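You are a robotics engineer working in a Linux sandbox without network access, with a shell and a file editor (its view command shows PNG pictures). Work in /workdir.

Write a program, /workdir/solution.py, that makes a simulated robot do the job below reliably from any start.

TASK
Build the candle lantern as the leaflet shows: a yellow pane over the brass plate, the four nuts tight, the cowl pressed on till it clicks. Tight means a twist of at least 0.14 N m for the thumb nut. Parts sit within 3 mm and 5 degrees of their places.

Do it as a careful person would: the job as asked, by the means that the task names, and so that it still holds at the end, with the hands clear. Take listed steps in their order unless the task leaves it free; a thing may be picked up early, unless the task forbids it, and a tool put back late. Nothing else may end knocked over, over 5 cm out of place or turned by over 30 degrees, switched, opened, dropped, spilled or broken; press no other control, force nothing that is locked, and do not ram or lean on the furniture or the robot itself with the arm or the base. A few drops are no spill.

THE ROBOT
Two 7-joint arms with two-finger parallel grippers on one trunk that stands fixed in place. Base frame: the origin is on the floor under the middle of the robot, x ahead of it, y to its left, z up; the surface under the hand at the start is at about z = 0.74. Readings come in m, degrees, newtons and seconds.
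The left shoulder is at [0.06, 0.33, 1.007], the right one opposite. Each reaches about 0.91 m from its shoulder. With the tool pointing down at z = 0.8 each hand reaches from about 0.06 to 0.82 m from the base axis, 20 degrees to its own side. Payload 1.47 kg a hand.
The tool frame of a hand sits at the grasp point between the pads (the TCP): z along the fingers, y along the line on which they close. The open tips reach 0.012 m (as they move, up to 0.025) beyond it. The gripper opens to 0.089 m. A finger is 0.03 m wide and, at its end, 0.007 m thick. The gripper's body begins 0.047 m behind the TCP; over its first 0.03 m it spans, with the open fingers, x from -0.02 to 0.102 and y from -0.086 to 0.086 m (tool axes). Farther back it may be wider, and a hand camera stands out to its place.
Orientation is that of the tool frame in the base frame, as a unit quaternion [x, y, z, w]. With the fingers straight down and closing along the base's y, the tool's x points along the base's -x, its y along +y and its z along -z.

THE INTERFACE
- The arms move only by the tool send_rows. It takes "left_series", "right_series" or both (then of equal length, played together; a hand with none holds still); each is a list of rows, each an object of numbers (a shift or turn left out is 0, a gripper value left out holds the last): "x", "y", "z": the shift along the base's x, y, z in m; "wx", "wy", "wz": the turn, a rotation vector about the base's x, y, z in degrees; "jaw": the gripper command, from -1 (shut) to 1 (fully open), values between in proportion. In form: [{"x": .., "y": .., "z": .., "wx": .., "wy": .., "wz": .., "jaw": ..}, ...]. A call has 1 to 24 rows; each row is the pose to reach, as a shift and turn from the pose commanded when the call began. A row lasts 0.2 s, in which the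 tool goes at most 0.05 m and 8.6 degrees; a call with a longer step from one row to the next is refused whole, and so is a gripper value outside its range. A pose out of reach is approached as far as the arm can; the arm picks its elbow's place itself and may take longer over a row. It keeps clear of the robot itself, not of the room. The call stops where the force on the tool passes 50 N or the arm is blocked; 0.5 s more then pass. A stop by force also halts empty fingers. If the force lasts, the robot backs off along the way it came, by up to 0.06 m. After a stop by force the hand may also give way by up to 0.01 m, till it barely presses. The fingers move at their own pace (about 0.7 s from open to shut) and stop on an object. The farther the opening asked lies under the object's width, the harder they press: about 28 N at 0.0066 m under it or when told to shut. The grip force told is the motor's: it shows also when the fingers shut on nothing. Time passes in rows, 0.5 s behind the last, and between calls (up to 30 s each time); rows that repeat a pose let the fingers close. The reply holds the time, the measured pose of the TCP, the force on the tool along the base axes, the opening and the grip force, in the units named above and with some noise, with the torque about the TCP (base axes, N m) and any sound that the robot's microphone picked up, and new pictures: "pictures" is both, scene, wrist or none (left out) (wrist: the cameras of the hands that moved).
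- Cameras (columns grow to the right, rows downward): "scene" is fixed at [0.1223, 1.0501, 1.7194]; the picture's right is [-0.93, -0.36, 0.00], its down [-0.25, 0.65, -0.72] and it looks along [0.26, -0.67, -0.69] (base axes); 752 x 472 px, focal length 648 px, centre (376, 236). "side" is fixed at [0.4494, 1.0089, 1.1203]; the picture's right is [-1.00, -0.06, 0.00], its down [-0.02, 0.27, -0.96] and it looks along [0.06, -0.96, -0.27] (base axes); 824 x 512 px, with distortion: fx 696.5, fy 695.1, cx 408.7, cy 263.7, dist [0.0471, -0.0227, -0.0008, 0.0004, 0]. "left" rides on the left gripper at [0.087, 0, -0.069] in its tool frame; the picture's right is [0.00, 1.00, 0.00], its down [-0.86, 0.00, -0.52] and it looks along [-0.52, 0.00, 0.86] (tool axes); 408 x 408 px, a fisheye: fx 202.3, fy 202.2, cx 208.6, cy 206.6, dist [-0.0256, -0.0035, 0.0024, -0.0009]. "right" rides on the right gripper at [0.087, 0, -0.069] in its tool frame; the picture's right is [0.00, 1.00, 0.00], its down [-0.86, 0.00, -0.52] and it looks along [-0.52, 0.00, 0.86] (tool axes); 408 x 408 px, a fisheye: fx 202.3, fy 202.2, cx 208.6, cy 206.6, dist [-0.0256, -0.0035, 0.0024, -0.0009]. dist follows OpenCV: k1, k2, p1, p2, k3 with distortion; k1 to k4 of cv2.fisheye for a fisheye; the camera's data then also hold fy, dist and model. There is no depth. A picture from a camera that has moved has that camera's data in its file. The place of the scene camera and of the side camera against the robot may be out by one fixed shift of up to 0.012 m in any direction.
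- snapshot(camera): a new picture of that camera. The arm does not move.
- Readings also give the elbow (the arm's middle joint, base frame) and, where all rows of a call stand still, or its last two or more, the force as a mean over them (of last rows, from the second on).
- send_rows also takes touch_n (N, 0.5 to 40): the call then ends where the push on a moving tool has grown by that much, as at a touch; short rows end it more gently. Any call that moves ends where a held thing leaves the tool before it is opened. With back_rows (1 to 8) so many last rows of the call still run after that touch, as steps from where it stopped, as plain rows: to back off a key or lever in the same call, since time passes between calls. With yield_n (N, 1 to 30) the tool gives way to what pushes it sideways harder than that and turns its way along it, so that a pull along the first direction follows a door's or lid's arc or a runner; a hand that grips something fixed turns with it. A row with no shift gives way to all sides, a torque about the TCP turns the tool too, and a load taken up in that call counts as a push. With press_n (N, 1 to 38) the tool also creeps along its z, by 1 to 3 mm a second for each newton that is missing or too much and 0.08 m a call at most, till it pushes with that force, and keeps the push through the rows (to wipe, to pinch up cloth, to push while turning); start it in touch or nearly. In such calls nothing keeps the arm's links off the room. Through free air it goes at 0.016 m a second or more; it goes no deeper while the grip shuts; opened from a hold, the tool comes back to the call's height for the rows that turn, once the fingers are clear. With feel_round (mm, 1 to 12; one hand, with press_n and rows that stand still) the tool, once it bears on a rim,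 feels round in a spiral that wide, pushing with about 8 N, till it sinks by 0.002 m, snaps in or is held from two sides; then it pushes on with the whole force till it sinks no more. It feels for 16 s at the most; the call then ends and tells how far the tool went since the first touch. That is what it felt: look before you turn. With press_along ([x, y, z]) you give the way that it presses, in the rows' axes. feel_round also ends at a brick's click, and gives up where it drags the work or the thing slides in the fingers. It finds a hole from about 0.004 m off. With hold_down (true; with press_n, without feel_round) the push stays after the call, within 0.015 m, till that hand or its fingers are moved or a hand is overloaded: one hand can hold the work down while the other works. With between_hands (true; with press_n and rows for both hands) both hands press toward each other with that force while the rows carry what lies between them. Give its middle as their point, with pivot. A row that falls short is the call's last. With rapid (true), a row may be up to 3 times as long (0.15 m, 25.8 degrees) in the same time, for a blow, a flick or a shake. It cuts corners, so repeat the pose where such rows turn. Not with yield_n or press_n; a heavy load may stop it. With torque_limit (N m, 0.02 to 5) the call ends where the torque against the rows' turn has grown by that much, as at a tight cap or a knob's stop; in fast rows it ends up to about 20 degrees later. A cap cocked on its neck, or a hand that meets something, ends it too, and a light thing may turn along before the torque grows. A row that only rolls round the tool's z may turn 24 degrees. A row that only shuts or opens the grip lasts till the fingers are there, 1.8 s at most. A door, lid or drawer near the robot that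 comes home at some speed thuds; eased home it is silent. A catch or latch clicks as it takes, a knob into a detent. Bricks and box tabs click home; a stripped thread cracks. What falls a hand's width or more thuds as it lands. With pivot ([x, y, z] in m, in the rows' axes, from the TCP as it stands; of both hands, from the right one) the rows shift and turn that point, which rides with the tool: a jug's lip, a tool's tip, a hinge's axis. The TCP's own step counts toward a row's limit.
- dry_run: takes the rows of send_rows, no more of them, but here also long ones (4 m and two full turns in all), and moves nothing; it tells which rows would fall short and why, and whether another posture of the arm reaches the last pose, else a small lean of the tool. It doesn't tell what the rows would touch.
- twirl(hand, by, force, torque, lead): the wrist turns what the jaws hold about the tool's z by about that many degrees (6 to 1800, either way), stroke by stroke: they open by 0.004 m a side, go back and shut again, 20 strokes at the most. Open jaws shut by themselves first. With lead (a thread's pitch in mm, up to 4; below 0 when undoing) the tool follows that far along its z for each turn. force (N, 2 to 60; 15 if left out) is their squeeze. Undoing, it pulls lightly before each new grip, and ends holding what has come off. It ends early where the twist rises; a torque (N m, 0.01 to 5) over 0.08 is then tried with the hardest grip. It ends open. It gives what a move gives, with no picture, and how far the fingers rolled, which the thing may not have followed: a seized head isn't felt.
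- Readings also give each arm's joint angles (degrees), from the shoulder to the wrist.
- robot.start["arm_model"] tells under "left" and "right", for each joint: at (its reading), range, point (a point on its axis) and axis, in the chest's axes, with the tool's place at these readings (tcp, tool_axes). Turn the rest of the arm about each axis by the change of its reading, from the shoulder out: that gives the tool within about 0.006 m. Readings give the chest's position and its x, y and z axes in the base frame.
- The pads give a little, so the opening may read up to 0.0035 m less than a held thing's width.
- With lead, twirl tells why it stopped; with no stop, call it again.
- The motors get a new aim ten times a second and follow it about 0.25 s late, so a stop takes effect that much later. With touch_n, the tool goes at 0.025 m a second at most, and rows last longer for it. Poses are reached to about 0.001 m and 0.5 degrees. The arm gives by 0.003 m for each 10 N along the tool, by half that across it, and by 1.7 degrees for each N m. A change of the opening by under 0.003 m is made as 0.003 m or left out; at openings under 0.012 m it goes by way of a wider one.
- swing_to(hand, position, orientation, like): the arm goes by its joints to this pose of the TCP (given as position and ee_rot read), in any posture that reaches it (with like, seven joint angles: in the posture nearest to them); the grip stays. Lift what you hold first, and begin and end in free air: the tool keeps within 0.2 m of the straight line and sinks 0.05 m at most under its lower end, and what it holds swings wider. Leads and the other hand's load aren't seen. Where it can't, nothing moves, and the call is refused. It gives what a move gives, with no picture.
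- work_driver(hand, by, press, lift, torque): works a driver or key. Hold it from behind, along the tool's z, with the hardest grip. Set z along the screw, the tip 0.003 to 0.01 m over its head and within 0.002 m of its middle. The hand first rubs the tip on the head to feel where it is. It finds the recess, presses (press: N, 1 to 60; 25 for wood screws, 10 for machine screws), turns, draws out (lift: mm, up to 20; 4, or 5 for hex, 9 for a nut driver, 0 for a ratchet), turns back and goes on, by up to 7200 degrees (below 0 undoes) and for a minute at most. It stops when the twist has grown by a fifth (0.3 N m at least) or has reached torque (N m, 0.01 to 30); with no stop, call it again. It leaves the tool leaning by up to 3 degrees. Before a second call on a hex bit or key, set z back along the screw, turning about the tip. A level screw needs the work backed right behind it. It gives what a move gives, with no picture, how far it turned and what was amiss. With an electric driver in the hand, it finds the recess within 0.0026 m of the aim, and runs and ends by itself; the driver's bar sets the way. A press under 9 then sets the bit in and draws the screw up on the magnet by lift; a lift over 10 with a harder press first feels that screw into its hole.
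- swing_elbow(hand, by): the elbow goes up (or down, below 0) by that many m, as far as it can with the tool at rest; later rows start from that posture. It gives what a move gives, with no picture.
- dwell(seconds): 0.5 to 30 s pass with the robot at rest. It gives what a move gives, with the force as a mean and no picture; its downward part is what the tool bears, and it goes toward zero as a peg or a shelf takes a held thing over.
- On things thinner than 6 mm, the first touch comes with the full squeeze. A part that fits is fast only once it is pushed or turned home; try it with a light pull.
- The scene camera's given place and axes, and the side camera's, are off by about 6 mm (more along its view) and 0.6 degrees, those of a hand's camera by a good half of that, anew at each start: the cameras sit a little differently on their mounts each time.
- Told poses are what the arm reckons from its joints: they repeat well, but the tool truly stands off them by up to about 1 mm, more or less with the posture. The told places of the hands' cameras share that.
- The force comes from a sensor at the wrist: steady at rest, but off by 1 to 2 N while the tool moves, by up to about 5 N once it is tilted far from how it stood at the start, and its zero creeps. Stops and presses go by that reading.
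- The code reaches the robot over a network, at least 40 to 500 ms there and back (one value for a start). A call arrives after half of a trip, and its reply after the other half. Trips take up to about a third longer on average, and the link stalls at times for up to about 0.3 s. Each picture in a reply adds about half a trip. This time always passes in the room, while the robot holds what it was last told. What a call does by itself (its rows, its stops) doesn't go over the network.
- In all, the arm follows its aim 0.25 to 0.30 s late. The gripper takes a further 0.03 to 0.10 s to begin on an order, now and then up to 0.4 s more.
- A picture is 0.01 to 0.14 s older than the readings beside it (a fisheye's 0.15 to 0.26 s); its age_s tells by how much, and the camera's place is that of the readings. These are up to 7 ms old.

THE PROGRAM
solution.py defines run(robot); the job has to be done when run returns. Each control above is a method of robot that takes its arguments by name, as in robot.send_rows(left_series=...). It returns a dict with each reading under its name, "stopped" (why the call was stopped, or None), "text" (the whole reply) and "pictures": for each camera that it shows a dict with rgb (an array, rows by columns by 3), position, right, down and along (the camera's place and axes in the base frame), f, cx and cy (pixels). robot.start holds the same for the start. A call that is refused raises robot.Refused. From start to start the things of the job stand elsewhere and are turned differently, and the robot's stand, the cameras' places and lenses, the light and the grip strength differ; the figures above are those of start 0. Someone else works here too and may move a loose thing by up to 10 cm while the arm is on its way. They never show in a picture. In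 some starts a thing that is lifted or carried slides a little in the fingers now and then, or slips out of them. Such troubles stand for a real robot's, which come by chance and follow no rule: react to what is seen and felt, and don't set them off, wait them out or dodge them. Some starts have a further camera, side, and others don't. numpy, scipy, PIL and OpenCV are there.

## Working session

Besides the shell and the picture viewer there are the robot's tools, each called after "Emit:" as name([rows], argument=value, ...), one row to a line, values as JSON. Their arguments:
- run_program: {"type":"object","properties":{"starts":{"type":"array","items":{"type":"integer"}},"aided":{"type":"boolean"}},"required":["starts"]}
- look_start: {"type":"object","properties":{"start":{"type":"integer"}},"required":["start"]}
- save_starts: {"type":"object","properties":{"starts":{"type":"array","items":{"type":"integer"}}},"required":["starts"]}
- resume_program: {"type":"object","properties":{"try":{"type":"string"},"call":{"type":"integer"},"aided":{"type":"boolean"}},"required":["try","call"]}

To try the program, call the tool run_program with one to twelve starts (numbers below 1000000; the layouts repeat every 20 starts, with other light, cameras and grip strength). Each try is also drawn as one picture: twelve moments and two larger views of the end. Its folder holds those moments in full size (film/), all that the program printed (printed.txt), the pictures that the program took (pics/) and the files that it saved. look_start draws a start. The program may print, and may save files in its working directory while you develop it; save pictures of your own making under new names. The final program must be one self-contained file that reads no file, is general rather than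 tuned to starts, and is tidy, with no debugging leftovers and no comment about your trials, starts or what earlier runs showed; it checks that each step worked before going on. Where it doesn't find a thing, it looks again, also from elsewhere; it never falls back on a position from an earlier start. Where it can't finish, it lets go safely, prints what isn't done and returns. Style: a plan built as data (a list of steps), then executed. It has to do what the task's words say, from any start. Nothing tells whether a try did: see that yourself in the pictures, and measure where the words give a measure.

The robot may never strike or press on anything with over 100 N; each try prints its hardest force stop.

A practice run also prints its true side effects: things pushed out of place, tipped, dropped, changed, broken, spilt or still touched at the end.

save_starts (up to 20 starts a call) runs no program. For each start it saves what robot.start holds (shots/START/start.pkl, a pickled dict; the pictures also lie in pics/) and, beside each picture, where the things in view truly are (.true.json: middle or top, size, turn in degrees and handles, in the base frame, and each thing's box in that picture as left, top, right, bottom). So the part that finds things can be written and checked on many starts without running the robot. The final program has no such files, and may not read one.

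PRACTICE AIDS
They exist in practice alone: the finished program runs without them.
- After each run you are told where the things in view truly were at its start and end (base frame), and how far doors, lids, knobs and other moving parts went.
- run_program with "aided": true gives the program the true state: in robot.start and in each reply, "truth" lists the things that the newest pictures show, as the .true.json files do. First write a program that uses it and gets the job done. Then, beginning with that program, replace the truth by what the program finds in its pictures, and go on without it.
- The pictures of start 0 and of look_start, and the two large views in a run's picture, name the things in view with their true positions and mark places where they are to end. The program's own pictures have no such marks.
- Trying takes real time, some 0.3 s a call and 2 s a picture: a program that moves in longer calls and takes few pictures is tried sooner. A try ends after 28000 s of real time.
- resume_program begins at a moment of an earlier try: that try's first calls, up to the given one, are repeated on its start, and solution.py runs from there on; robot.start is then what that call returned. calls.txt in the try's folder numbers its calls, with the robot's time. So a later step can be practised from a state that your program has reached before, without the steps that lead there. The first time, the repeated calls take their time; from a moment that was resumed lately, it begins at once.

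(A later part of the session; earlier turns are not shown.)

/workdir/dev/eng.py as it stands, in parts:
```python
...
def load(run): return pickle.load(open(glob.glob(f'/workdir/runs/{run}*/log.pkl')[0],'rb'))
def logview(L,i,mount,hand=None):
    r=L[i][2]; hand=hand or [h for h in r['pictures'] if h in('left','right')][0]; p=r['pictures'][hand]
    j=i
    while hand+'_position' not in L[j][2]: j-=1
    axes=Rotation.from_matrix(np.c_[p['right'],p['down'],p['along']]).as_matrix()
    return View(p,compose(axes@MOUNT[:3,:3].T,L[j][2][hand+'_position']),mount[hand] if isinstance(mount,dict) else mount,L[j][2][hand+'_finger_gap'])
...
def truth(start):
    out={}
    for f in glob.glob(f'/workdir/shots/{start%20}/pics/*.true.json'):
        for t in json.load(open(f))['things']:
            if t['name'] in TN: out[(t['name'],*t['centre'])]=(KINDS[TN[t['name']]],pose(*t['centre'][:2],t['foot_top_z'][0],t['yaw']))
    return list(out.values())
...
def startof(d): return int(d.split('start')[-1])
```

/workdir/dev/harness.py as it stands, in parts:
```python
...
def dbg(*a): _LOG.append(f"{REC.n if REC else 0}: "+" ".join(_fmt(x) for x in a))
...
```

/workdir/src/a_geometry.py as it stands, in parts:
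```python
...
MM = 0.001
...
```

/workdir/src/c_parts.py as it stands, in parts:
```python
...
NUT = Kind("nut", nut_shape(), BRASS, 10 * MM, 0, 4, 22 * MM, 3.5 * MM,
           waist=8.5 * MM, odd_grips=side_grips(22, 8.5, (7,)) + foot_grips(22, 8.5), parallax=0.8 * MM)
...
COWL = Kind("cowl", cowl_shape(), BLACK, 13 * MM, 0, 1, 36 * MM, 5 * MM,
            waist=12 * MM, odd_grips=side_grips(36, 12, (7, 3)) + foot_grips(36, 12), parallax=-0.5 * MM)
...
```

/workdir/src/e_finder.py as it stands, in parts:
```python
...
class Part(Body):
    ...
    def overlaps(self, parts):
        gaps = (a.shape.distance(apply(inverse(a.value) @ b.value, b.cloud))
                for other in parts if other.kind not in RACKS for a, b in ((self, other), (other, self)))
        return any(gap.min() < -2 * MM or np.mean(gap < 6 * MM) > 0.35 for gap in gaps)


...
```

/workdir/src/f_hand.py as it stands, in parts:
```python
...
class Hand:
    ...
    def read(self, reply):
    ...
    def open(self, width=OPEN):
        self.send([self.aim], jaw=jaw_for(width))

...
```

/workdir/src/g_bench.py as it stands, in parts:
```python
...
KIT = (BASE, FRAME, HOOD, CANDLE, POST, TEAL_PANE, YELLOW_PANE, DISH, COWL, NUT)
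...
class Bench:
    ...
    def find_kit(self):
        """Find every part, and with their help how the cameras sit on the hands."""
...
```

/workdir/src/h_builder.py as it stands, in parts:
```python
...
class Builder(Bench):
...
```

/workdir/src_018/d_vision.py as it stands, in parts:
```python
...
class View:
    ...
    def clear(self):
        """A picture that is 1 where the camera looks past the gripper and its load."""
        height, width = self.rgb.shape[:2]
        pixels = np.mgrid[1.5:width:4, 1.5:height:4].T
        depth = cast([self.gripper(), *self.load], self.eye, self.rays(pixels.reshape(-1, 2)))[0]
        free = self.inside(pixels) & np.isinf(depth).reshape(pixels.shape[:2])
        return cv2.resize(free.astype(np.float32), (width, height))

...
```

```bash
cd /workdir && for s in 121 124 119; do echo == $s; case $s in 121) a=170;b=250;; 124) a=225;b=280;; 119) a=275;b=320;; esac; awk -F: -v a=$a -v b=$b '$1>=a && $1<=b' runs/026_start$s/dbg.txt | grep -v "settled\|lantern" | cut -c1-150 | head -42; done
```

```text
== 121
173: held  -2 [-0.56  0.33 -0.7 ] [post [-0.32  0.33 76.64] yaw 89.66 n [-0.55  0.17] sup 0.93/74]
173: error [   0.33    2.04 -139.72] [-0.23  0.27  0.36]
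176: held  -2 [-0.62  0.37 -0.63] [post [-0.39  0.37 76.72] yaw 89.71 n [-0.54  0.16] sup 1.00/67]
176: error [   0.28   -0.07 -115.85] [-0.14  0.24  0.33]
179: lowered, short 109.7 [ 0.3 -0.1  0.2] [-0.01  0.01  0.  ] True
180: felt ['the left tool went since the first touch: [-0.0012, -0.0013, -0.08]']
181: lowered, short 2.547 [ 0.5 -0.3 -0.1] [0.04 0.05 0.  ] True
182: felt ['the left tool went since the first touch: [-0.0005, 0.0001, -0.0001]']
186: lowered, pocket 2.547
189: lowered, pocket 2.747
190: felt ['the left tool went since the first touch: [-0.0031, 0.0001, -0.0031]']
195: confirm [post [652.99  69.17 753.14] yaw 117.12 n [ 0.08 -0.26] sup 0.93/46] 0.92 [-0.14 -0.02 -0.18  0.04 -0.18  0.9 ]
195: KEEP 7
195: STEP post - - left 1.546
197: sight [post [500.95 216.14 749.93] yaw -77.84 n [ 0.07 -0.11] sup 0.95/141] 0.73 [ 0.3  -1.18 -0.17]
200: sight [post [500.82 216.03 749.55] yaw -78.11 n [ 0.06 -0.11] sup 0.92/312] 0.75 [-0.14 -0.12 -0.38]
200: grooves [10.57  4.14 -2.84  3.58]
203: shut 0.02 [0.5 0.1 0. ]
203: LIFT post 443.9 [0.5  0.22 0.83]
207: held  -2 [ 0.26  0.02 -0.77] [post [-0.05  0.02 76.49] yaw -90.18 n [-0.54  0.27] sup 0.96/112]
207: error [   0.39   -0.24 -139.22] [-0.    0.19 -0.32]
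210: held  -2 [ 0.34  0.15 -0.83] [post [ 0.03  0.15 76.42] yaw -90.14 n [-0.53  0.2 ] sup 0.92/110]
210: error [  -0.2     0.23 -115.18] [0.04 0.07 0.33]
217: lowered, short 109 [ 0.4 -0.1  0.5] [0.07 0.07 0.  ] True
218: felt ['the left tool went since the first touch: [-0.0011, -0.0003, -0.0797]']
219: lowered, short -0.7182 [ 0.5 -0.2 -0.2] [0.03 0.06 0.  ] True
220: felt ['the left tool went since the first touch: [-0.0002, -0.0003, 0.0]']
223: lowered, pocket 2.382
226: lowered, pocket 2.182
227: felt ['the left tool went since the first touch: [-0.0004, -0.0002, -0.0002]']
230: lowered, pocket 2.082
231: felt ['the left tool went since the first touch: [0.0001, -0.0001, 0.0]']
234: lowered, pocket 2.382
235: felt ['the left tool went since the first touch: [0.0009, 0.0, -0.0001]']
242: lowered, short 2.182 [ 0.8 -0.6  0.3] [0.08 0.08 0.  ] True
242: lowered, short 2.182 [ 0.8 -0.6  0.3] [0.08 0.08 0.  ] True
243: felt ['the left tool went since the first touch: [-0.0006, 0.0, -0.0001]']
246: lowered, pocket 2.082
249: lowered, pocket 1.882
250: felt ['the left tool went since the first touch: [-0.0003, 0.0, 0.0]']
== 124
225: shut 0.0029 [-0.1 -0.1  0. ]
225: LIFT yellow pane 454.8 [0.6  0.23 0.82]
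230: held  0 [ 0.05  0.13 -0.47] [yellow pane [ 0.48  0.13 74.72] yaw 179.69 n [-0.03  0.04] sup 0.69/189]
230: error [   0.3     0.54 -136.6 ] [-0.08 -0.39 -0.37]
233: held  0 [ 0.01  0.24 -0.57] [yellow pane [ 0.45  0.24 74.63] yaw 179.42 n [0.   0.06] sup 0.69/232]
233: error [ -0.16  -0.12 -92.25] [ 0.16  0.04 -0.18]
239: lowered, short 0.3483 [-0.2  0.   0.3] [ 0.01 -0.03 -0.01] True
243: confirm [yellow pane [582.48  52.88 756.44] yaw -36.95 n [0.05 0.  ] sup 0.90/90] 0.74 [-0.72 -0.41 -0.03 -0.02 -0.   -0.24]
243: KEEP 9
243: STEP yellow pane - - left 3.569
246: sight [yellow pane [503.4  257.23 747.88] yaw 72.86 n [ 0.09 -0.04] sup 0.94/96] 0.95 [ 2.05 -1.88  0.05]
249: sight [yellow pane [502.61 257.89 748.32] yaw 73.66 n [ 0.08 -0.04] sup 0.77/262] 0.88 [-0.8   0.67  0.44]
252: shut 0.0029 [-0.9  0.2  0.1]
252: LIFT yellow pane 499.8 [0.5  0.26 0.82]
257: held  -2 [-0.12  0.22 -0.84] [yellow pane [ 0.22  0.22 73.94] yaw 179.43 n [-0.11  0.08] sup 0.76/200]
257: error [  -0.13    0.38 -136.93] [-0.   -0.07 -0.63]
260: held SLID 3 [ 0.2  -0.4   1.92] [yellow pane [ 0.54 -0.4  76.69] yaw -179.02 n [ 0.07 -0.02] sup 0.64/181]
260: error [ -1.09  -0.45 -89.78] [-0.01 -0.24  1.46]
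263: lowered, short 88.88 [-0.3 -0.2  0.4] [ 0.04 -0.02 -0.01] True
269: lowered, short 89.18 [-0.2 -0.2  0.4] [0.05 0.   0.  ] True
272: lowered, short 89.08 [-0.2 -0.2  0.6] [ 0.04  0.01 -0.01] True
278: lowered, short 88.98 [-0.4 -0.2  0.8] [ 0.05 -0.03 -0.01] True
== 119
276: lowered, short 85.36 [ 0.3 -0.1  0.5] [-0.13  0.04 -0.03] True
287: lowered, short -0.2443 [-0.3  0.8  1. ] [-0.05  0.01 -0.02] True
291: confirm [teal pane [395.51  45.54 756.19] yaw -87.29 n [-0.03 -0.02] sup 0.88/94] 0.62 [-0.22 -0.28  0.   -0.01  0.    0.35]
291: KEEP 11
291: STEP teal pane - - left 1.299
294: sight [teal pane [524.06 274.25 747.73] yaw 55.15 n [-0.02  0.02] sup 0.96/98] 0.95 [ 0.51 -1.06 -0.06]
297: sight [teal pane [523.77 274.8  747.96] yaw 55.30 n [-0.02  0.03] sup 0.83/269] 0.81 [-0.29  0.55  0.23]
300: shut 0.0029 [-0.9  0.8  0.1]
300: LIFT teal pane 560.1 [0.52 0.28 0.82]
305: held  0 [ 0.12  0.37 -0.71] [teal pane [-0.22  0.37 74.24] yaw 179.95 n [0.13 0.06] sup 0.95/231]
305: error [   0.38    1.41 -136.  ] [-0.13  0.22  0.33]
308: held  -2 [-0.16  0.34 -0.68] [teal pane [-0.49  0.34 74.26] yaw 179.91 n [0.14 0.06] sup 0.84/247]
308: error [  0.06  -0.42 -92.24] [-0.19  0.15  0.23]
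314: lowered, short 84.64 [-0.3  0.2  0.9] [-0.13 -0.06 -0.03] True
320: lowered, short 87.04 [0.2 0.3 1. ] [-0.09  0.04 -0.03] True
```

```bash
cd /workdir && python - <<'E'
import json,glob,numpy as np,re
out={}
for f in glob.glob('shots/*/pics/*.true.json'):
    for t in json.load(open(f))['things']:
        p=t.get('centre')
        if p is None: continue
        out.setdefault(t['name'],[]).append(p)
for k,v in out.items():
    v=np.array(v); r=np.minimum(np.hypot(v[:,0]-.06,v[:,1]-.33),np.hypot(v[:,0]-.06,v[:,1]+.33))
    print(k,len(v),v.min(0)[:2],v.max(0)[:2],r.max().round(3), r.min().round(3))
vals=[]
for f in glob.glob('runs/02[0-6]_*/dbg.txt'):
    kind=None
    for l in open(f):
        m=re.search(r'STEP (\w+)',l)
        if m: kind=m.group(1)
        m=re.search(r'lowered, short (\S+)',l)
        if m and kind=='post':
            v=float(m.group(1))
            if v<8: vals.append(v)
h,e=np.histogram(vals,np.arange(-4,6.1,.25))
print([(float(a),int(b)) for a,b in zip(e,h) if b])
E
```

```text
lantern base 80 [ 0.35  -0.039] [0.718 0.24 ] 0.712 0.315
candle dish 80 [ 0.288 -0.145] [0.569 0.222] 0.592 0.254
stub candle 80 [ 0.252 -0.379] [0.701 0.229] 0.643 0.217
grooved post 320 [0.239 0.066] [0.502 0.536] 0.456 0.179
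yellow pane 160 [0.405 0.15 ] [0.706 0.44 ] 0.657 0.345
teal pane 160 [0.44  0.156] [0.672 0.423] 0.622 0.38
top frame 80 [ 0.36  -0.348] [0.665 0.01 ] 0.635 0.335
copper hood 80 [ 0.308 -0.413] [0.755 0.238] 0.701 0.27
thumb nut 240 [ 0.235 -0.451] [0.758 0.199] 0.721 0.198
[(-1.0, 4), (-0.75, 9), (-0.5, 35), (-0.25, 29), (0.0, 25), (0.25, 19), (0.5, 12), (0.75, 13), (1.0, 2), (1.25, 1), (1.75, 8), (2.0, 13), (2.25, 11), (2.5, 38), (2.75, 40), (3.0, 29), (3.25, 16), (3.5, 6), (3.75, 6), (4.0, 1), (4.25, 2), (5.25, 2)]
```

```bash
cd /workdir && cat dev/harness.py dev/mk.py dev/ed.py dev/t43.py; ls dev
```

```text
import pickle as _pk, time as _tm, traceback as _tb
S6=np.array([1e3,1e3,1e3,57.3,57.3,57.3])
_LOG=[]
def _fmt(a):
    if isinstance(a,Body):
        return f"[{getattr(getattr(a,'kind',None),'name','')} {(a.value[:3,3]*1000).round(2)} yaw {yaw_of(a.value):.2f} n {(a.value[:2,2]*57.3).round(2)} sup {a.support:.2f}/{a.count}]"
    if isinstance(a,float): return f"{a:.4g}"
    return str(a)
def dbg(*a): _LOG.append(f"{REC.n if REC else 0}: "+" ".join(_fmt(x) for x in a))
def say(r): return [l for l in r['text'].split('\n') if not l.startswith(('left_','right_','chest','t:')) and 'joints allow' not in l]
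_STATES={}
def keep(b,i):
    _STATES[i]=dict(call=REC.n,parts=[(p.kind.name,p.value,p.seat) for p in b.parts],table=b.table,field=b.field,hands=[(h.mount.value,h.aim) for h in b.hands],start={k:REC.start[k] for k in('arm_model','chest position')})
    dbg('KEEP',i)
def restore(b,st):
    K={k.name:k for k in globals().values() if isinstance(k,Kind)}
    b.parts=[]; b.table=st['table']; b.field=st['field']
    for n,v,seat in st['parts']: p=Part(K[n],v); p.seat=seat; b.parts.append(p)
    b.base=next((p for p in b.parts if p.kind is BASE and p.seat is not None),None)
    for h,(m,aim,*_) in zip(b.hands,st['hands']): h.mount.value=m; h.aim=aim
class _Rec:
    def __init__(s,r): s.r=r; s.start=r.start; s.Refused=r.Refused; s.log=[('start',{},r.start)]; s.n=0
    def __getattr__(s,k):
        f=getattr(s.r,k)
        def g(**kw):
            s.n+=1
            try: r=f(**kw)
            except s.Refused as e:
                s.log.append((k,kw,('refused',str(e)))); raise
            s.log.append((k,kw,r)); return r
        return g
_run=run
STATE=None
REC=None
def run(robot):
    global REC
    np.set_printoptions(suppress=True,precision=2,linewidth=200)
    REC=_Rec(robot); t=_tm.time()
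    if STATE: REC.start={**STATE['start'],**REC.start}; REC.n=STATE['call']; REC.log=[('start',{},REC.start)]*(REC.n+1)
    try: _run(REC)
    except Exception: print(_tb.format_exc()[-700:])
    finally:
        _pk.dump(REC.log,open('log.pkl','wb')); _pk.dump(_STATES,open('states.pkl','wb')); open('dbg.txt','w').write("\n".join(_LOG)+"\n"); print('SLID',sum('SLID' in l for l in _LOG),'hops',sum('lowered' in l for l in _LOG),'calls',REC.n,'real',round(_tm.time()-t),'cpu',round(_tm.process_time()))
"""mk.py body [run key]: build solution.py from src + dev/body, optionally resuming from a kept state"""
import sys,glob,pickle,base64
s=''.join(open(f).read() for f in sorted(glob.glob('/workdir/src/*.py')))
if sys.argv[1]!='-': s+=open(f'/workdir/dev/{sys.argv[1]}.py').read()
s+=open('/workdir/dev/harness.py').read()
if len(sys.argv)>2:
    d=glob.glob(f'/workdir/runs/{sys.argv[2]}*/')[0]; st=pickle.load(open(d+'states.pkl','rb'))[int(sys.argv[3])]; st['step']=int(sys.argv[3])
    s+=f"\nimport base64\nSTATE=_pk.loads(base64.b64decode({base64.b64encode(pickle.dumps(st))!r}))\n"; print('resume',d,'call',st['call'])
open('/workdir/solution.py','w').write(s); compile(s,'s','exec')
def sub(p,*pairs):
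    p='/workdir/src/'+p; s=open(p).read()
    for a,b in zip(pairs[::2],pairs[1::2]):
        assert a in s,(p,a[:70])
        s=s.replace(a,b)
    open(p,'w').write(s)
def between(p,a,b,new):
    p='/workdir/src/'+p; s=open(p).read(); i=s.index(a); j=s.index(b,i+1) if b else len(s)
    open(p,'w').write(s[:i]+new+s[j:])
"""rebuild a bench from a run's last kept state, with one part put at a hunted pose"""
exec(open('/workdir/dev/eng.py').read())
import re
class R:
    def __init__(s,L): s.start=L[0][2]
def parse(line):
    m=re.search(r'\[([a-z ]+) \[(.*?)\] yaw (\S+) n \[(.*?)\].*tilt (\d+)',line)
    n=np.array(m[4].split(),float)/57.3; z=np.r_[n,math.cos(math.radians(float(m[5])))]; z=unit(z)
    # y axis from yaw
    yaw=math.radians(float(m[3])); h=np.array([-math.sin(yaw),math.cos(yaw),0]); 
    y=unit(h+UP*(-(h@z)/z[2])) if abs(z[2])>0.2 else None
    return KINDS[m[1]],np.array(m[2].split(),float)/1000,z,y
def bench(run,call):
    L=load(run); S=states(run); st=[s for s in S.values() if s['call']<=call][-1]; b=Builder(R(L)); b.table=st['table']; b.field=st['field']
    for a,v,seat in st['parts']: q=Part(KINDS[a],v); q.seat=seat; b.parts.append(q)
    b.base=next(q for q in b.parts if q.kind is BASE); return b
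def plot(b,p,size=480,k=1100):
    im=np.full((size,size,3),255,np.uint8); c=p.middle
    for q in b.parts:
        P=apply(q.value,q.cloud)
        for x,y,z in P[np.argsort(P[:,2])]:
            h=int(np.clip((z-.74)/0.03,0,1)*255)
            cv2.circle(im,(int(size/2-(y-c[1])*k),int(size/2-(x-c[0])*k)),1,(0,h,255-h) if q is p else (255-h,0,0),-1)
    F=b.field[:,0]; cv2.polylines(im,[np.c_[size/2-(F[:,1]-c[1])*k,size/2-(F[:,0]-c[0])*k].astype(np.int32)],True,(0,160,0))
    return im
if __name__=='__main__':
    b=bench('023_start83',397)
    old=min(b.loose(TEAL_PANE),key=lambda p:0)
    z=unit(np.array([11.9,56.05,0])); y=UP; p=Part(TEAL_PANE,compose(np.c_[np.cross(y,z),y,z],[.62613,.13668,.74138])); b.parts=[q for q in b.parts if q.kind is not TEAL_PANE or q.seat is not None]+[p]
    print([(q.kind.name,q.seat is not None) for q in b.parts])
    t=time.time(); print([ (s*1000).round() for s in b.pulls(p)],time.time()-t)
    sheet([plot(b,p,600)],1)
    class Stop(Exception): pass
    def tr(h,g,jaw=None): print('drag would go',h.name,g[:3,3],b.dragged); raise Stop
    b.travel=tr
    try: print(b.drag(p))
    except Stop: pass
    print(b.table)
a.png
a0.png
a1.png
b.png
c.png
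colours.pkl
crop.py
dim.py
drop.py
ed.py
eng.py
explib.py
found_1.pkl
found_10.pkl
found_14.pkl
found_17.pkl
found_20.pkl
found_22.pkl
found_24.pkl
found_25.pkl
found_26.pkl
found_27.pkl
found_29.pkl
found_3.pkl
found_31.pkl
found_32.pkl
found_33.pkl
found_8.pkl
harness.py
hops.py
jt.py
lay.py
lay2.py
leaf.png
lg.sh
mk.py
nt.sh
nuts.py
ortho.py
osheet.py
parts0.py
run0.py
run1.py
run2.py
run3.py
sc0.png
sc1.png
sc2.png
sc3.png
sc4.png
show.py
src_017
sum.py
t1.py
t10.py
t11.py
t12.py
t13.py
t14.py
t15.py
t16.py
t17.py
t18.py
t19.py
t2.py
t20.py
t21.py
t22.py
t23.py
t24.py
t25.py
t26.py
t27.py
t28.py
t3.py
t30.py
t31.py
t32.py
t33.py
t34.py
t35.py
t36.py
t37.py
t38.py
t39.py
t4.py
t40.py
t41.py
t42.py
t43.py
t44.py
t5.py
t6.py
t7.py
t8.py
t9.py
v1.py
x1.py
x2.py
x3.py
x4.py
x5.py
```

```bash
cd /workdir && cat dev/eng.py; cat src/d_vision.py | sed -n 1,130p
```

```text
import pickle,json,glob,sys,time
def dbg(*a): pass
S6=None
for f in sorted(glob.glob('/workdir/src/*.py')): exec(open(f).read())
S6=np.array([1e3,1e3,1e3,57.3,57.3,57.3])
np.set_printoptions(suppress=True,precision=2,linewidth=200)
def load(run): return pickle.load(open(glob.glob(f'/workdir/runs/{run}*/log.pkl')[0],'rb'))
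def logview(L,i,mount,hand=None):
    r=L[i][2]; hand=hand or [h for h in r['pictures'] if h in('left','right')][0]; p=r['pictures'][hand]
    j=i
    while hand+'_position' not in L[j][2]: j-=1
    axes=Rotation.from_matrix(np.c_[p['right'],p['down'],p['along']]).as_matrix()
    return View(p,compose(axes@MOUNT[:3,:3].T,L[j][2][hand+'_position']),mount[hand] if isinstance(mount,dict) else mount,L[j][2][hand+'_finger_gap'])
def raw(L,i,box=None,size=500):
    r=L[i][2]; im=np.asarray(list(r['pictures'].values())[0]['rgb'])[:,:,::-1]
    if box: im=im[box[1]-box[2]:box[1]+box[2],box[0]-box[2]:box[0]+box[2]]
    im=cv2.resize(im,(size,size),interpolation=cv2.INTER_CUBIC); cv2.putText(im,str(i),(5,20),0,0.6,(255,255,255),2); return im
def draw(view,bodies,others=(),k=3,crop=True,size=None):
    im=cv2.resize(view.rgb[:,:,::-1],None,fx=k,fy=k,interpolation=cv2.INTER_CUBIC).clip(0,255).astype(np.uint8); allp=[]
    for e in edges_of(view,bodies,others):
        px=e.locate()[1]; allp.append(px)
        for p,b in zip(px,e.border):
            q=np.round((p+0.5)*k-0.5).astype(int); cv2.circle(im,(int(q[0]),int(q[1])),0 if k<5 else 1,(0,255,0) if b else (255,255,0),-1)
    if crop and allp:
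        a=np.vstack(allp); c=(a.min(0)+a.max(0))/2; r=(a.max(0)-a.min(0)).max()/2+8
        x0,y0=np.maximum((c-r)*k,0).astype(int); im=im[y0:y0+int(2*r*k),x0:x0+int(2*r*k)]
    return cv2.resize(im,(size,size),interpolation=cv2.INTER_CUBIC) if size else im
def sheet(ims,cols,name='a'):
    h=max(i.shape[0] for i in ims); w=max(i.shape[1] for i in ims); rows=-(-len(ims)//cols)
    S=np.zeros((rows*h,cols*w,3),np.uint8)
    for n,i in enumerate(ims): S[n//cols*h:n//cols*h+i.shape[0],n%cols*w:n%cols*w+i.shape[1]]=i
    cv2.imwrite(f'/workdir/dev/{name}.png',S)
KINDS={k.name:k for k in list(globals().values()) if isinstance(k,Kind)}
def states(run): return pickle.load(open(glob.glob(f'/workdir/runs/{run}*/states.pkl')[0],'rb'))
def _fmt(a):
    if isinstance(a,Body):
        return f"[{getattr(getattr(a,'kind',None),'name','')} {(a.value[:3,3]*1000).round(2)} yaw {yaw_of(a.value):.2f} n {(a.value[:2,2]*57.3).round(2)} sup {a.support:.2f}/{a.count}]"
    if isinstance(a,float): return f"{a:.4g}"
    return str(a)
def show(*a): print(" ".join(_fmt(x) for x in a))
TN={'lantern base':'base','candle dish':'dish','stub candle':'candle','grooved post':'post','yellow pane':'yellow pane','teal pane':'teal pane','top frame':'frame','copper hood':'hood','thumb nut':'nut'}
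def truth(start):
    out={}
    for f in glob.glob(f'/workdir/shots/{start%20}/pics/*.true.json'):
        for t in json.load(open(f))['things']:
            if t['name'] in TN: out[(t['name'],*t['centre'])]=(KINDS[TN[t['name']]],pose(*t['centre'][:2],t['foot_top_z'][0],t['yaw']))
    return list(out.values())
def survey_views(d):
    L=pickle.load(open(d+'/log.pkl','rb')); M={h:Unknown(MOUNT,4*MM,0.4) for h in('left','right')}
    return [logview(L,i,M) for i in range(1,len(L)) if L[i][0]=='snapshot'],M
SURVEYS=sorted(glob.glob('/workdir/runs/013_*')+glob.glob('/workdir/runs/006_*'))
def startof(d): return int(d.split('start')[-1])

# ---------------------------------------------------------------------------
# Pictures of the hand cameras, and fitting shapes to their edges
# ---------------------------------------------------------------------------

COLOURS = np.array([[205, 165, 115], [100, 68, 50], [165, 125, 30], [205, 200, 190], [185, 45, 40],
                    [190, 100, 55], [50, 52, 55], [200, 150, 22], [45, 115, 120], [35, 22, 12],
                    [185, 160, 110], [205, 175, 70], [150, 146, 140], [225, 222, 215], [40, 38, 36]], float)
TONES = {   # the ranges of hue, saturation and brightness that a material shows
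    TABLE: ((27, 38), (0.28, 0.56), (0.42, 1.1)), WOOD: ((10, 28.5), (0.18, 0.85), (0.1, 0.6)),
    BRASS: ((35.5, 66), (0.5, 1.1), (0.35, 2)), YELLOW: ((33, 50), (0.56, 1.1), (0.35, 2)),
    COPPER: ((14, 27), (0.58, 1.1), (0.46, 2)), WAX: ((-15, 13), (0.48, 1.1), (0.25, 2)),
    TEAL: ((55, 200), (0.09, 1.1), (0.2, 0.8)), GREY: ((-90, 270), (-1, 0.27), (0.33, 2)),
    BLACK: ((-90, 270), (-1, 0.36), (-1, 0.36)), PAPER: ((-90, 270), (-1, 0.2), (0.55, 2))}
TONE_BLUR = (3.0, 0.06, 0.06)
TABLE_AREA = ((0.2, -0.52), (0.82, 0.62))
FIELD_OF_VIEW = 63.0
POINT_NOISE, EDGE_NOISE = 0.35, 0.2     # pixels: of each point, and shared by the points of one edge


class Unknown:
    """A pose to be estimated, with what is known about it beforehand."""

    def __init__(self, value, shift, angle):
        self.value = value.copy()
        self.expect(shift, angle)

    def expect(self, shift, angle, axes=np.eye(4)):
        """Take the present value as the prior, with spreads (m, degrees) along axes given in its own frame."""
        spread = np.r_[np.broadcast_to(shift, 3), np.radians(np.broadcast_to(angle, 3))]
        axes = np.kron(np.eye(2), axes[:3, :3])
        self.prior, self.weight = self.value.copy(), axes @ np.diag(spread ** -2.0) @ axes.T


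class Body(Unknown):
    """A shape that rests in the base frame or, if held, in the tool frame."""

    def __init__(self, shape, value, shift, angle, held=False):
        super().__init__(value, shift, angle)
        self.shape, self.held = shape, held
        self.support, self.count = 0.0, 0

    def place(self, view):
        return view.tool @ view.slack.value @ self.value if self.held else self.value


class View:
    """One picture of a hand camera, with the tool's pose and the camera's mount on it."""

    def __init__(self, picture, tool, mount, gap, load=()):
        self.rgb = np.array(picture["rgb"], np.float32)
        self.tool, self.mount, self.gap, self.load, self.tones = tool, mount, gap, list(load), {}
        self.slack = Unknown(np.eye(4), 0.4 * MM, 0.08)
        self.focal = np.array([picture["f"], picture.get("fy", picture["f"])])
        self.centre = np.array([picture["cx"], picture["cy"]])
        self.angles = np.linspace(0, 1.6, 3201)
        self.radii = self.angles * (1 + sum(k * self.angles ** (2 * i + 2) for i, k in enumerate(picture["dist"])))
        self.rgb *= self.balance()

    def balance(self):
        """The gain for each colour that gives the table its usual colour."""
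        pixels = np.mgrid[8:self.rgb.shape[1]:6, 8:self.rgb.shape[0]:6].reshape(2, -1).T
        rays = self.rays(pixels)
        spots = self.eye + rays * ((TABLE_HEIGHT - self.eye[2]) / np.minimum(rays[:, 2], -1e-3))[:, None]
        red, green, blue = (self.rgb[pixels[:, 1], pixels[:, 0]] + 1.0).T
        wood = (self.inside(pixels) & np.all((spots[:, :2] > TABLE_AREA[0]) & (spots[:, :2] < TABLE_AREA[1]), 1)
                & (abs(green / red - 0.8) < 0.11) & (abs(blue / red - 0.54) < 0.2) & (red > 90))
        if wood.sum() < 30:
            return 1.0
        wood &= red >= np.median(red[wood])
        return COLOURS[TABLE] / np.median(np.c_[red, green, blue][wood], 0)

    @property
    def camera(self):
        return self.tool @ self.slack.value @ self.mount.value

    @property
    def eye(self):
        return self.camera[:3, 3]

    def project(self, points):
        local = apply(inverse(self.camera), points)
        sideways = np.maximum(np.hypot(local[..., 0], local[..., 1]), 1e-9)
        radius = np.interp(np.arctan2(sideways, local[..., 2]), self.angles, self.radii)
        return self.centre + self.focal * local[..., :2] * (radius / sideways)[..., None]

    def rays(self, pixels):
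        flat = (pixels - self.centre) / self.focal
        radius = np.maximum(np.linalg.norm(flat, axis=-1, keepdims=True), 1e-9)
        angle = np.interp(radius, self.radii, self.angles)
        return np.concatenate([flat / radius * np.sin(angle), np.cos(angle)], -1) @ self.camera[:3, :3].T

    def inside(self, pixels, margin=5):
        size = np.array(self.rgb.shape[1::-1])
        limit = np.interp(math.radians(FIELD_OF_VIEW), self.angles, self.radii)
        return (np.all((pixels > margin) & (pixels < size - 1 - margin), -1)
                & (np.linalg.norm((pixels - self.centre) / self.focal, axis=-1) < limit))

    def colours(self, pixels, image=None, order=cv2.INTER_CUBIC):
        """The picture's values at pixels, an array of rows by columns by 2."""
        image = self.rgb if image is None else image
        return cv2.remap(image, np.ascontiguousarray(pixels, np.float32), None, order)

    def tone(self, material):
        """A picture of how well each pixel's colour suits the material, from 0 to 1."""
        if material not in self.tones:
            hsv = cv2.cvtColor(np.maximum(self.rgb, 1.0) / 255, cv2.COLOR_RGB2HSV)
            hsv[..., 0] = wrap(hsv[..., 0] - 90) + 90
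            low, high = np.transpose(TONES[material])
            self.tones[material] = np.clip(0.5 + np.minimum(hsv - low, high - hsv) / TONE_BLUR, 0, 1).min(2).astype(np.float32)
        return self.tones[material]

    def clear(self):
        """A picture that is 1 where the camera looks past the gripper and its load."""
        height, width = self.rgb.shape[:2]
        pixels = np.mgrid[1.5:width:4, 1.5:height:4].T
        depth = cast([self.gripper(), *self.load], self.eye, self.rays(pixels.reshape(-1, 2)))[0]
        free = self.inside(pixels) & np.isinf(depth).reshape(pixels.shape[:2])
        return cv2.resize(free.astype(np.float32), (width, height))

    def gripper(self):
        return gripper_shape(self.gap), self.tool @ self.slack.value


class Edges:
    """The edge points of one body that one view shows, with the step in colour expected there."""

    def __init__(self, view, body, scene):
        self.view, self.body = view, body
```

```bash
cd /workdir && cat > dev/t45.py <<'E'
"""replay find_kit on recorded surveys; print false candidates and weak true ones"""
exec(open('/workdir/dev/eng.py').read())
import multiprocessing as mp
class R:
    def __init__(s,L): s.start=L[0][2]
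    class Refused(Exception): pass
    def swing_to(s,**k): raise s.Refused
ALL=[]
_polish=polish
def polish(views,part,others,spread=5*MM):
    ALL.append(part); return _polish(views,part,others,spread)
def one(d):
    ALL.clear()
    L=pickle.load(open(d+'/log.pkl','rb')); b=Builder(R(L)); M={h.name:h.mount for h in b.hands}
    idx=[i for i in range(1,len(L)) if L[i][0]=='snapshot'][:8]
    b.survey=lambda:[logview(L,i,M) for i in idx]; b.look_from=lambda *a:[]
    try: b.find_kit(); msg=''
    except Trouble as e: msg=str(e)
    T=truth(startof(d)); out=[]
    def true(p): return any(k is p.kind and math.dist(v[:2,3],p.value[:2,3])<0.012 for k,v in T)
    for k in KIT:
        c=[p for p in ALL if p.kind is k]
        good=[p for p in c if p in b.parts]; bad=[p for p in c if p not in b.parts and not p.overlaps([q for q in b.parts if q.kind is k])]
        wrong=[p for p in good if not true(p)]
        if len(wrong)>(k in(COWL,NUT)): out.append(f'WRONG {k.name} {[(p.value[:2,3]*1000).round() for p in wrong]}')
        lo=min([p.rating for p in good],default=0); hi=max(bad,key=lambda p:p.rating,default=None)
        if lo<0.36 or hi and hi.rating>lo-0.17: out.append(f"{k.name} {lo:.2f}"+(f" vs {hi.rating:.2f}@{(hi.value[:2,3]*1000).round()}" if hi else ''))
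    return d.split('/')[-1]+' '+msg+' | '.join(out)
if __name__=='__main__':
    ds=[d for a in sys.argv[1:] for d in sorted(glob.glob(f'/workdir/runs/{a}*'))]
    with mp.Pool(2) as p:
        for r in p.imap(one,ds): print(r,flush=True)
E
OMP_NUM_THREADS=1 OPENBLAS_NUM_THREADS=1 timeout 570 python dev/t45.py 026 025 024
```

```text
026_start114 dish 0.54 vs 0.43@[ 913. -351.]
026_start116 teal pane 0.30 vs 0.00@[866. 643.]
026_start117 teal pane 0.34
026_start118 
026_start119 
026_start120 teal pane 0.36 vs 0.00@[861. 603.]
026_start121 teal pane 0.26
026_start122 yellow pane 0.30 vs 0.10@[543. 370.]
026_start123 teal pane 0.33 vs 0.15@[526. 201.]
026_start124 teal pane 0.32 | yellow pane 0.36 vs 0.01@[630. 287.] | dish 0.51 vs 0.40@[911. 383.]
026_start125 
026_start134 WRONG dish [array([ 899., -344.])] | dish 0.49 vs 0.45@[396.  40.]
025_start112 
025_start113 teal pane 0.36 vs 0.02@[ 883. -581.]
025_start114 dish 0.49 vs 0.34@[ 904. -351.]
025_start115 
025_start45 teal pane 0.36
025_start50 teal pane 0.29 vs 0.06@[ 875. -588.]
025_start58 
025_start61 teal pane 0.29
025_start62 teal pane 0.35 vs 0.17@[ 869. -558.] | yellow pane 0.33 vs 0.09@[545. 373.]
025_start64 teal pane 0.32
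025_start79 
025_start81 teal pane 0.25
024_start100 
024_start101 teal pane 0.31
024_start102 teal pane 0.32
024_start103 
024_start104 teal pane 0.34 vs 0.02@[ 901. -342.]
024_start105 
024_start106 teal pane 0.31
024_start107 
024_start108 teal pane 0.31
024_start109 teal pane 0.34 vs 0.06@[ 890. -591.]
024_start110 teal pane 0.26 vs 0.07@[ 860. -496.] | dish 0.41 vs 0.24@[ 928. -580.]
024_start111 
```

```bash
cd /workdir && grep -H "TROUBLE" runs/01[4-9]_*/dbg.txt runs/02*/dbg.txt | grep -v "slipped" | sed 's/runs\///; s/\/dbg.txt//' | cut -c1-110 | awk '{$2="";print}' | head -90
```

```text
014_start40:279:  Moved the teal pane is not where it was
014_start40:290:  Moved the teal pane is not where it was
014_start40:301:  Moved the teal pane is not where it was
014_start40:312:  Moved the teal pane is not where it was
014_start40:323:  Moved the teal pane is not where it was
014_start41:61:  Trouble the lantern is not to be found
014_start41:100:  Trouble the lantern is not to be found
014_start41:107:  Moved the dish is not where it was
014_start42:235:  Trouble the post does not go in
014_start42:606:  Trouble the nut does not get tight
014_start42:686:  Trouble the nut does not go in
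014_start42:757:  Trouble the nut does not go in
014_start42:821:  Trouble the nut does not go in
014_start42:899:  Trouble the nut does not go in
014_start43:438:  Moved the frame is not where it was
014_start43:493:  Trouble the nut does not get tight
014_start43:552:  Trouble the nut does not get tight
014_start43:626:  Trouble the nut does not go in
014_start43:634:  Moved the nut is not where it was
017_start44:785:  Moved the hood is not where it was
017_start46:196:  Moved the yellow pane is not where it was
017_start47:297:  Moved the nut is not where it was
017_start47:606:  OutOfReach the left hand does not get to [ 0.41 -0.27 0.84]
017_start50:60:  Trouble the right hand was stopped: stopped in row 14 (right hand): the arm was blocke
017_start50:61:  Trouble the right hand was stopped: stopped in row 2 (right hand): the arm was blocked
017_start50:62:  Trouble the right hand was stopped: stopped in row 5 (right hand): the arm was blocked
017_start50:63:  Trouble the right hand was stopped: stopped in row 2 (right hand): the arm was blocked
017_start50:64:  Trouble the right hand was stopped: stopped in row 3 (right hand): the arm was blocked
017_start50:508:  Trouble the yellow pane does not go in
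017_start50:515:  Moved the yellow pane is not where it was
017_start50:729:  Moved no yellow pane is to be found
017_start50:755:  Moved no yellow pane is to be found
017_start50:782:  Moved no yellow pane is to be found
017_start50:809:  Moved no yellow pane is to be found
017_start50:836:  Moved no yellow pane is to be found
017_start50:863:  Moved no yellow pane is to be found
017_start52:696:  Trouble the cowl does not click
017_start61:381:  Moved no frame is to be found
017_start61:408:  Moved no frame is to be found
017_start61:435:  Moved no frame is to be found
017_start61:462:  Moved no frame is to be found
018_start45:437:  Moved no frame is to be found
018_start45:473:  Moved no frame is to be found
018_start45:508:  Moved no frame is to be found
018_start45:544:  Moved no frame is to be found
018_start45:580:  Moved no frame is to be found
018_start50:61:  Trouble the lantern is not to be found
018_start50:63:  Moved the base is not where it was
018_start50:89:  Trouble the lantern is not to be found
018_start50:91:  Moved the base is not where it was
018_start50:117:  Trouble the lantern is not to be found
018_start53:342:  Moved the nut is not where it was
018_start58:309:  Moved no teal pane is to be found
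018_start58:341:  Moved no teal pane is to be found
018_start58:378:  Moved no teal pane is to be found
018_start58:413:  Moved no teal pane is to be found
018_start58:449:  Moved no teal pane is to be found
018_start58:484:  Moved no teal pane is to be found
018_start59:280:  Moved the yellow pane is not where it was
018_start62:478:  Moved no teal pane is to be found
018_start62:508:  Moved no teal pane is to be found
018_start62:538:  Moved no teal pane is to be found
018_start62:568:  Moved no teal pane is to be found
018_start62:598:  Moved no teal pane is to be found
018_start63:32:  Moved the dish is not where it was
018_start63:222:  Moved the yellow pane is not where it was
018_start64:73:  Moved the dish is not where it was
018_start64:544:  Moved the nut is not between the fingers
018_start64:791:  Moved the nut is not between the fingers
018_start64:812:  Moved the nut is not between the fingers
018_start64:832:  Moved the nut is not between the fingers
018_start64:852:  Moved the nut is not between the fingers
018_start64:872:  Moved the nut is not between the fingers
018_start64:892:  Moved the nut is not between the fingers
020_start62:193:  Moved the yellow pane is not where it was
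020_start62:434:  Trouble the yellow pane does not go in
020_start68:30:  Moved the dish is not where it was
021_start70:64:  OutOfReach the left hand does not get to [ 0.5 -0.09 0.96]
021_start70:91:  Lost made drop of nut
021_start70:120:  Lost made drop of yellow pane
021_start70:561:  Lost made drop of post
021_start70:710:  OutOfReach the left hand does not get to [ 0.45 -0.23 0.95]
021_start72:41:  Lost made drop of cowl
021_start72:94:  Lost made drop of post
021_start72:127:  OutOfReach the right hand does not get to [0.13 0.23 0.92]
021_start72:270:  Lost made drop of teal pane
021_start72:486:  OutOfReach the right hand does not get to [ 0.6 -0.19 0.95]
021_start72:545:  Lost made drop of yellow pane
021_start72:646:  OutOfReach the right hand does not get to [ 0.15 -0.26 0.92]
021_start73:39:  Lost made drop of dish
```

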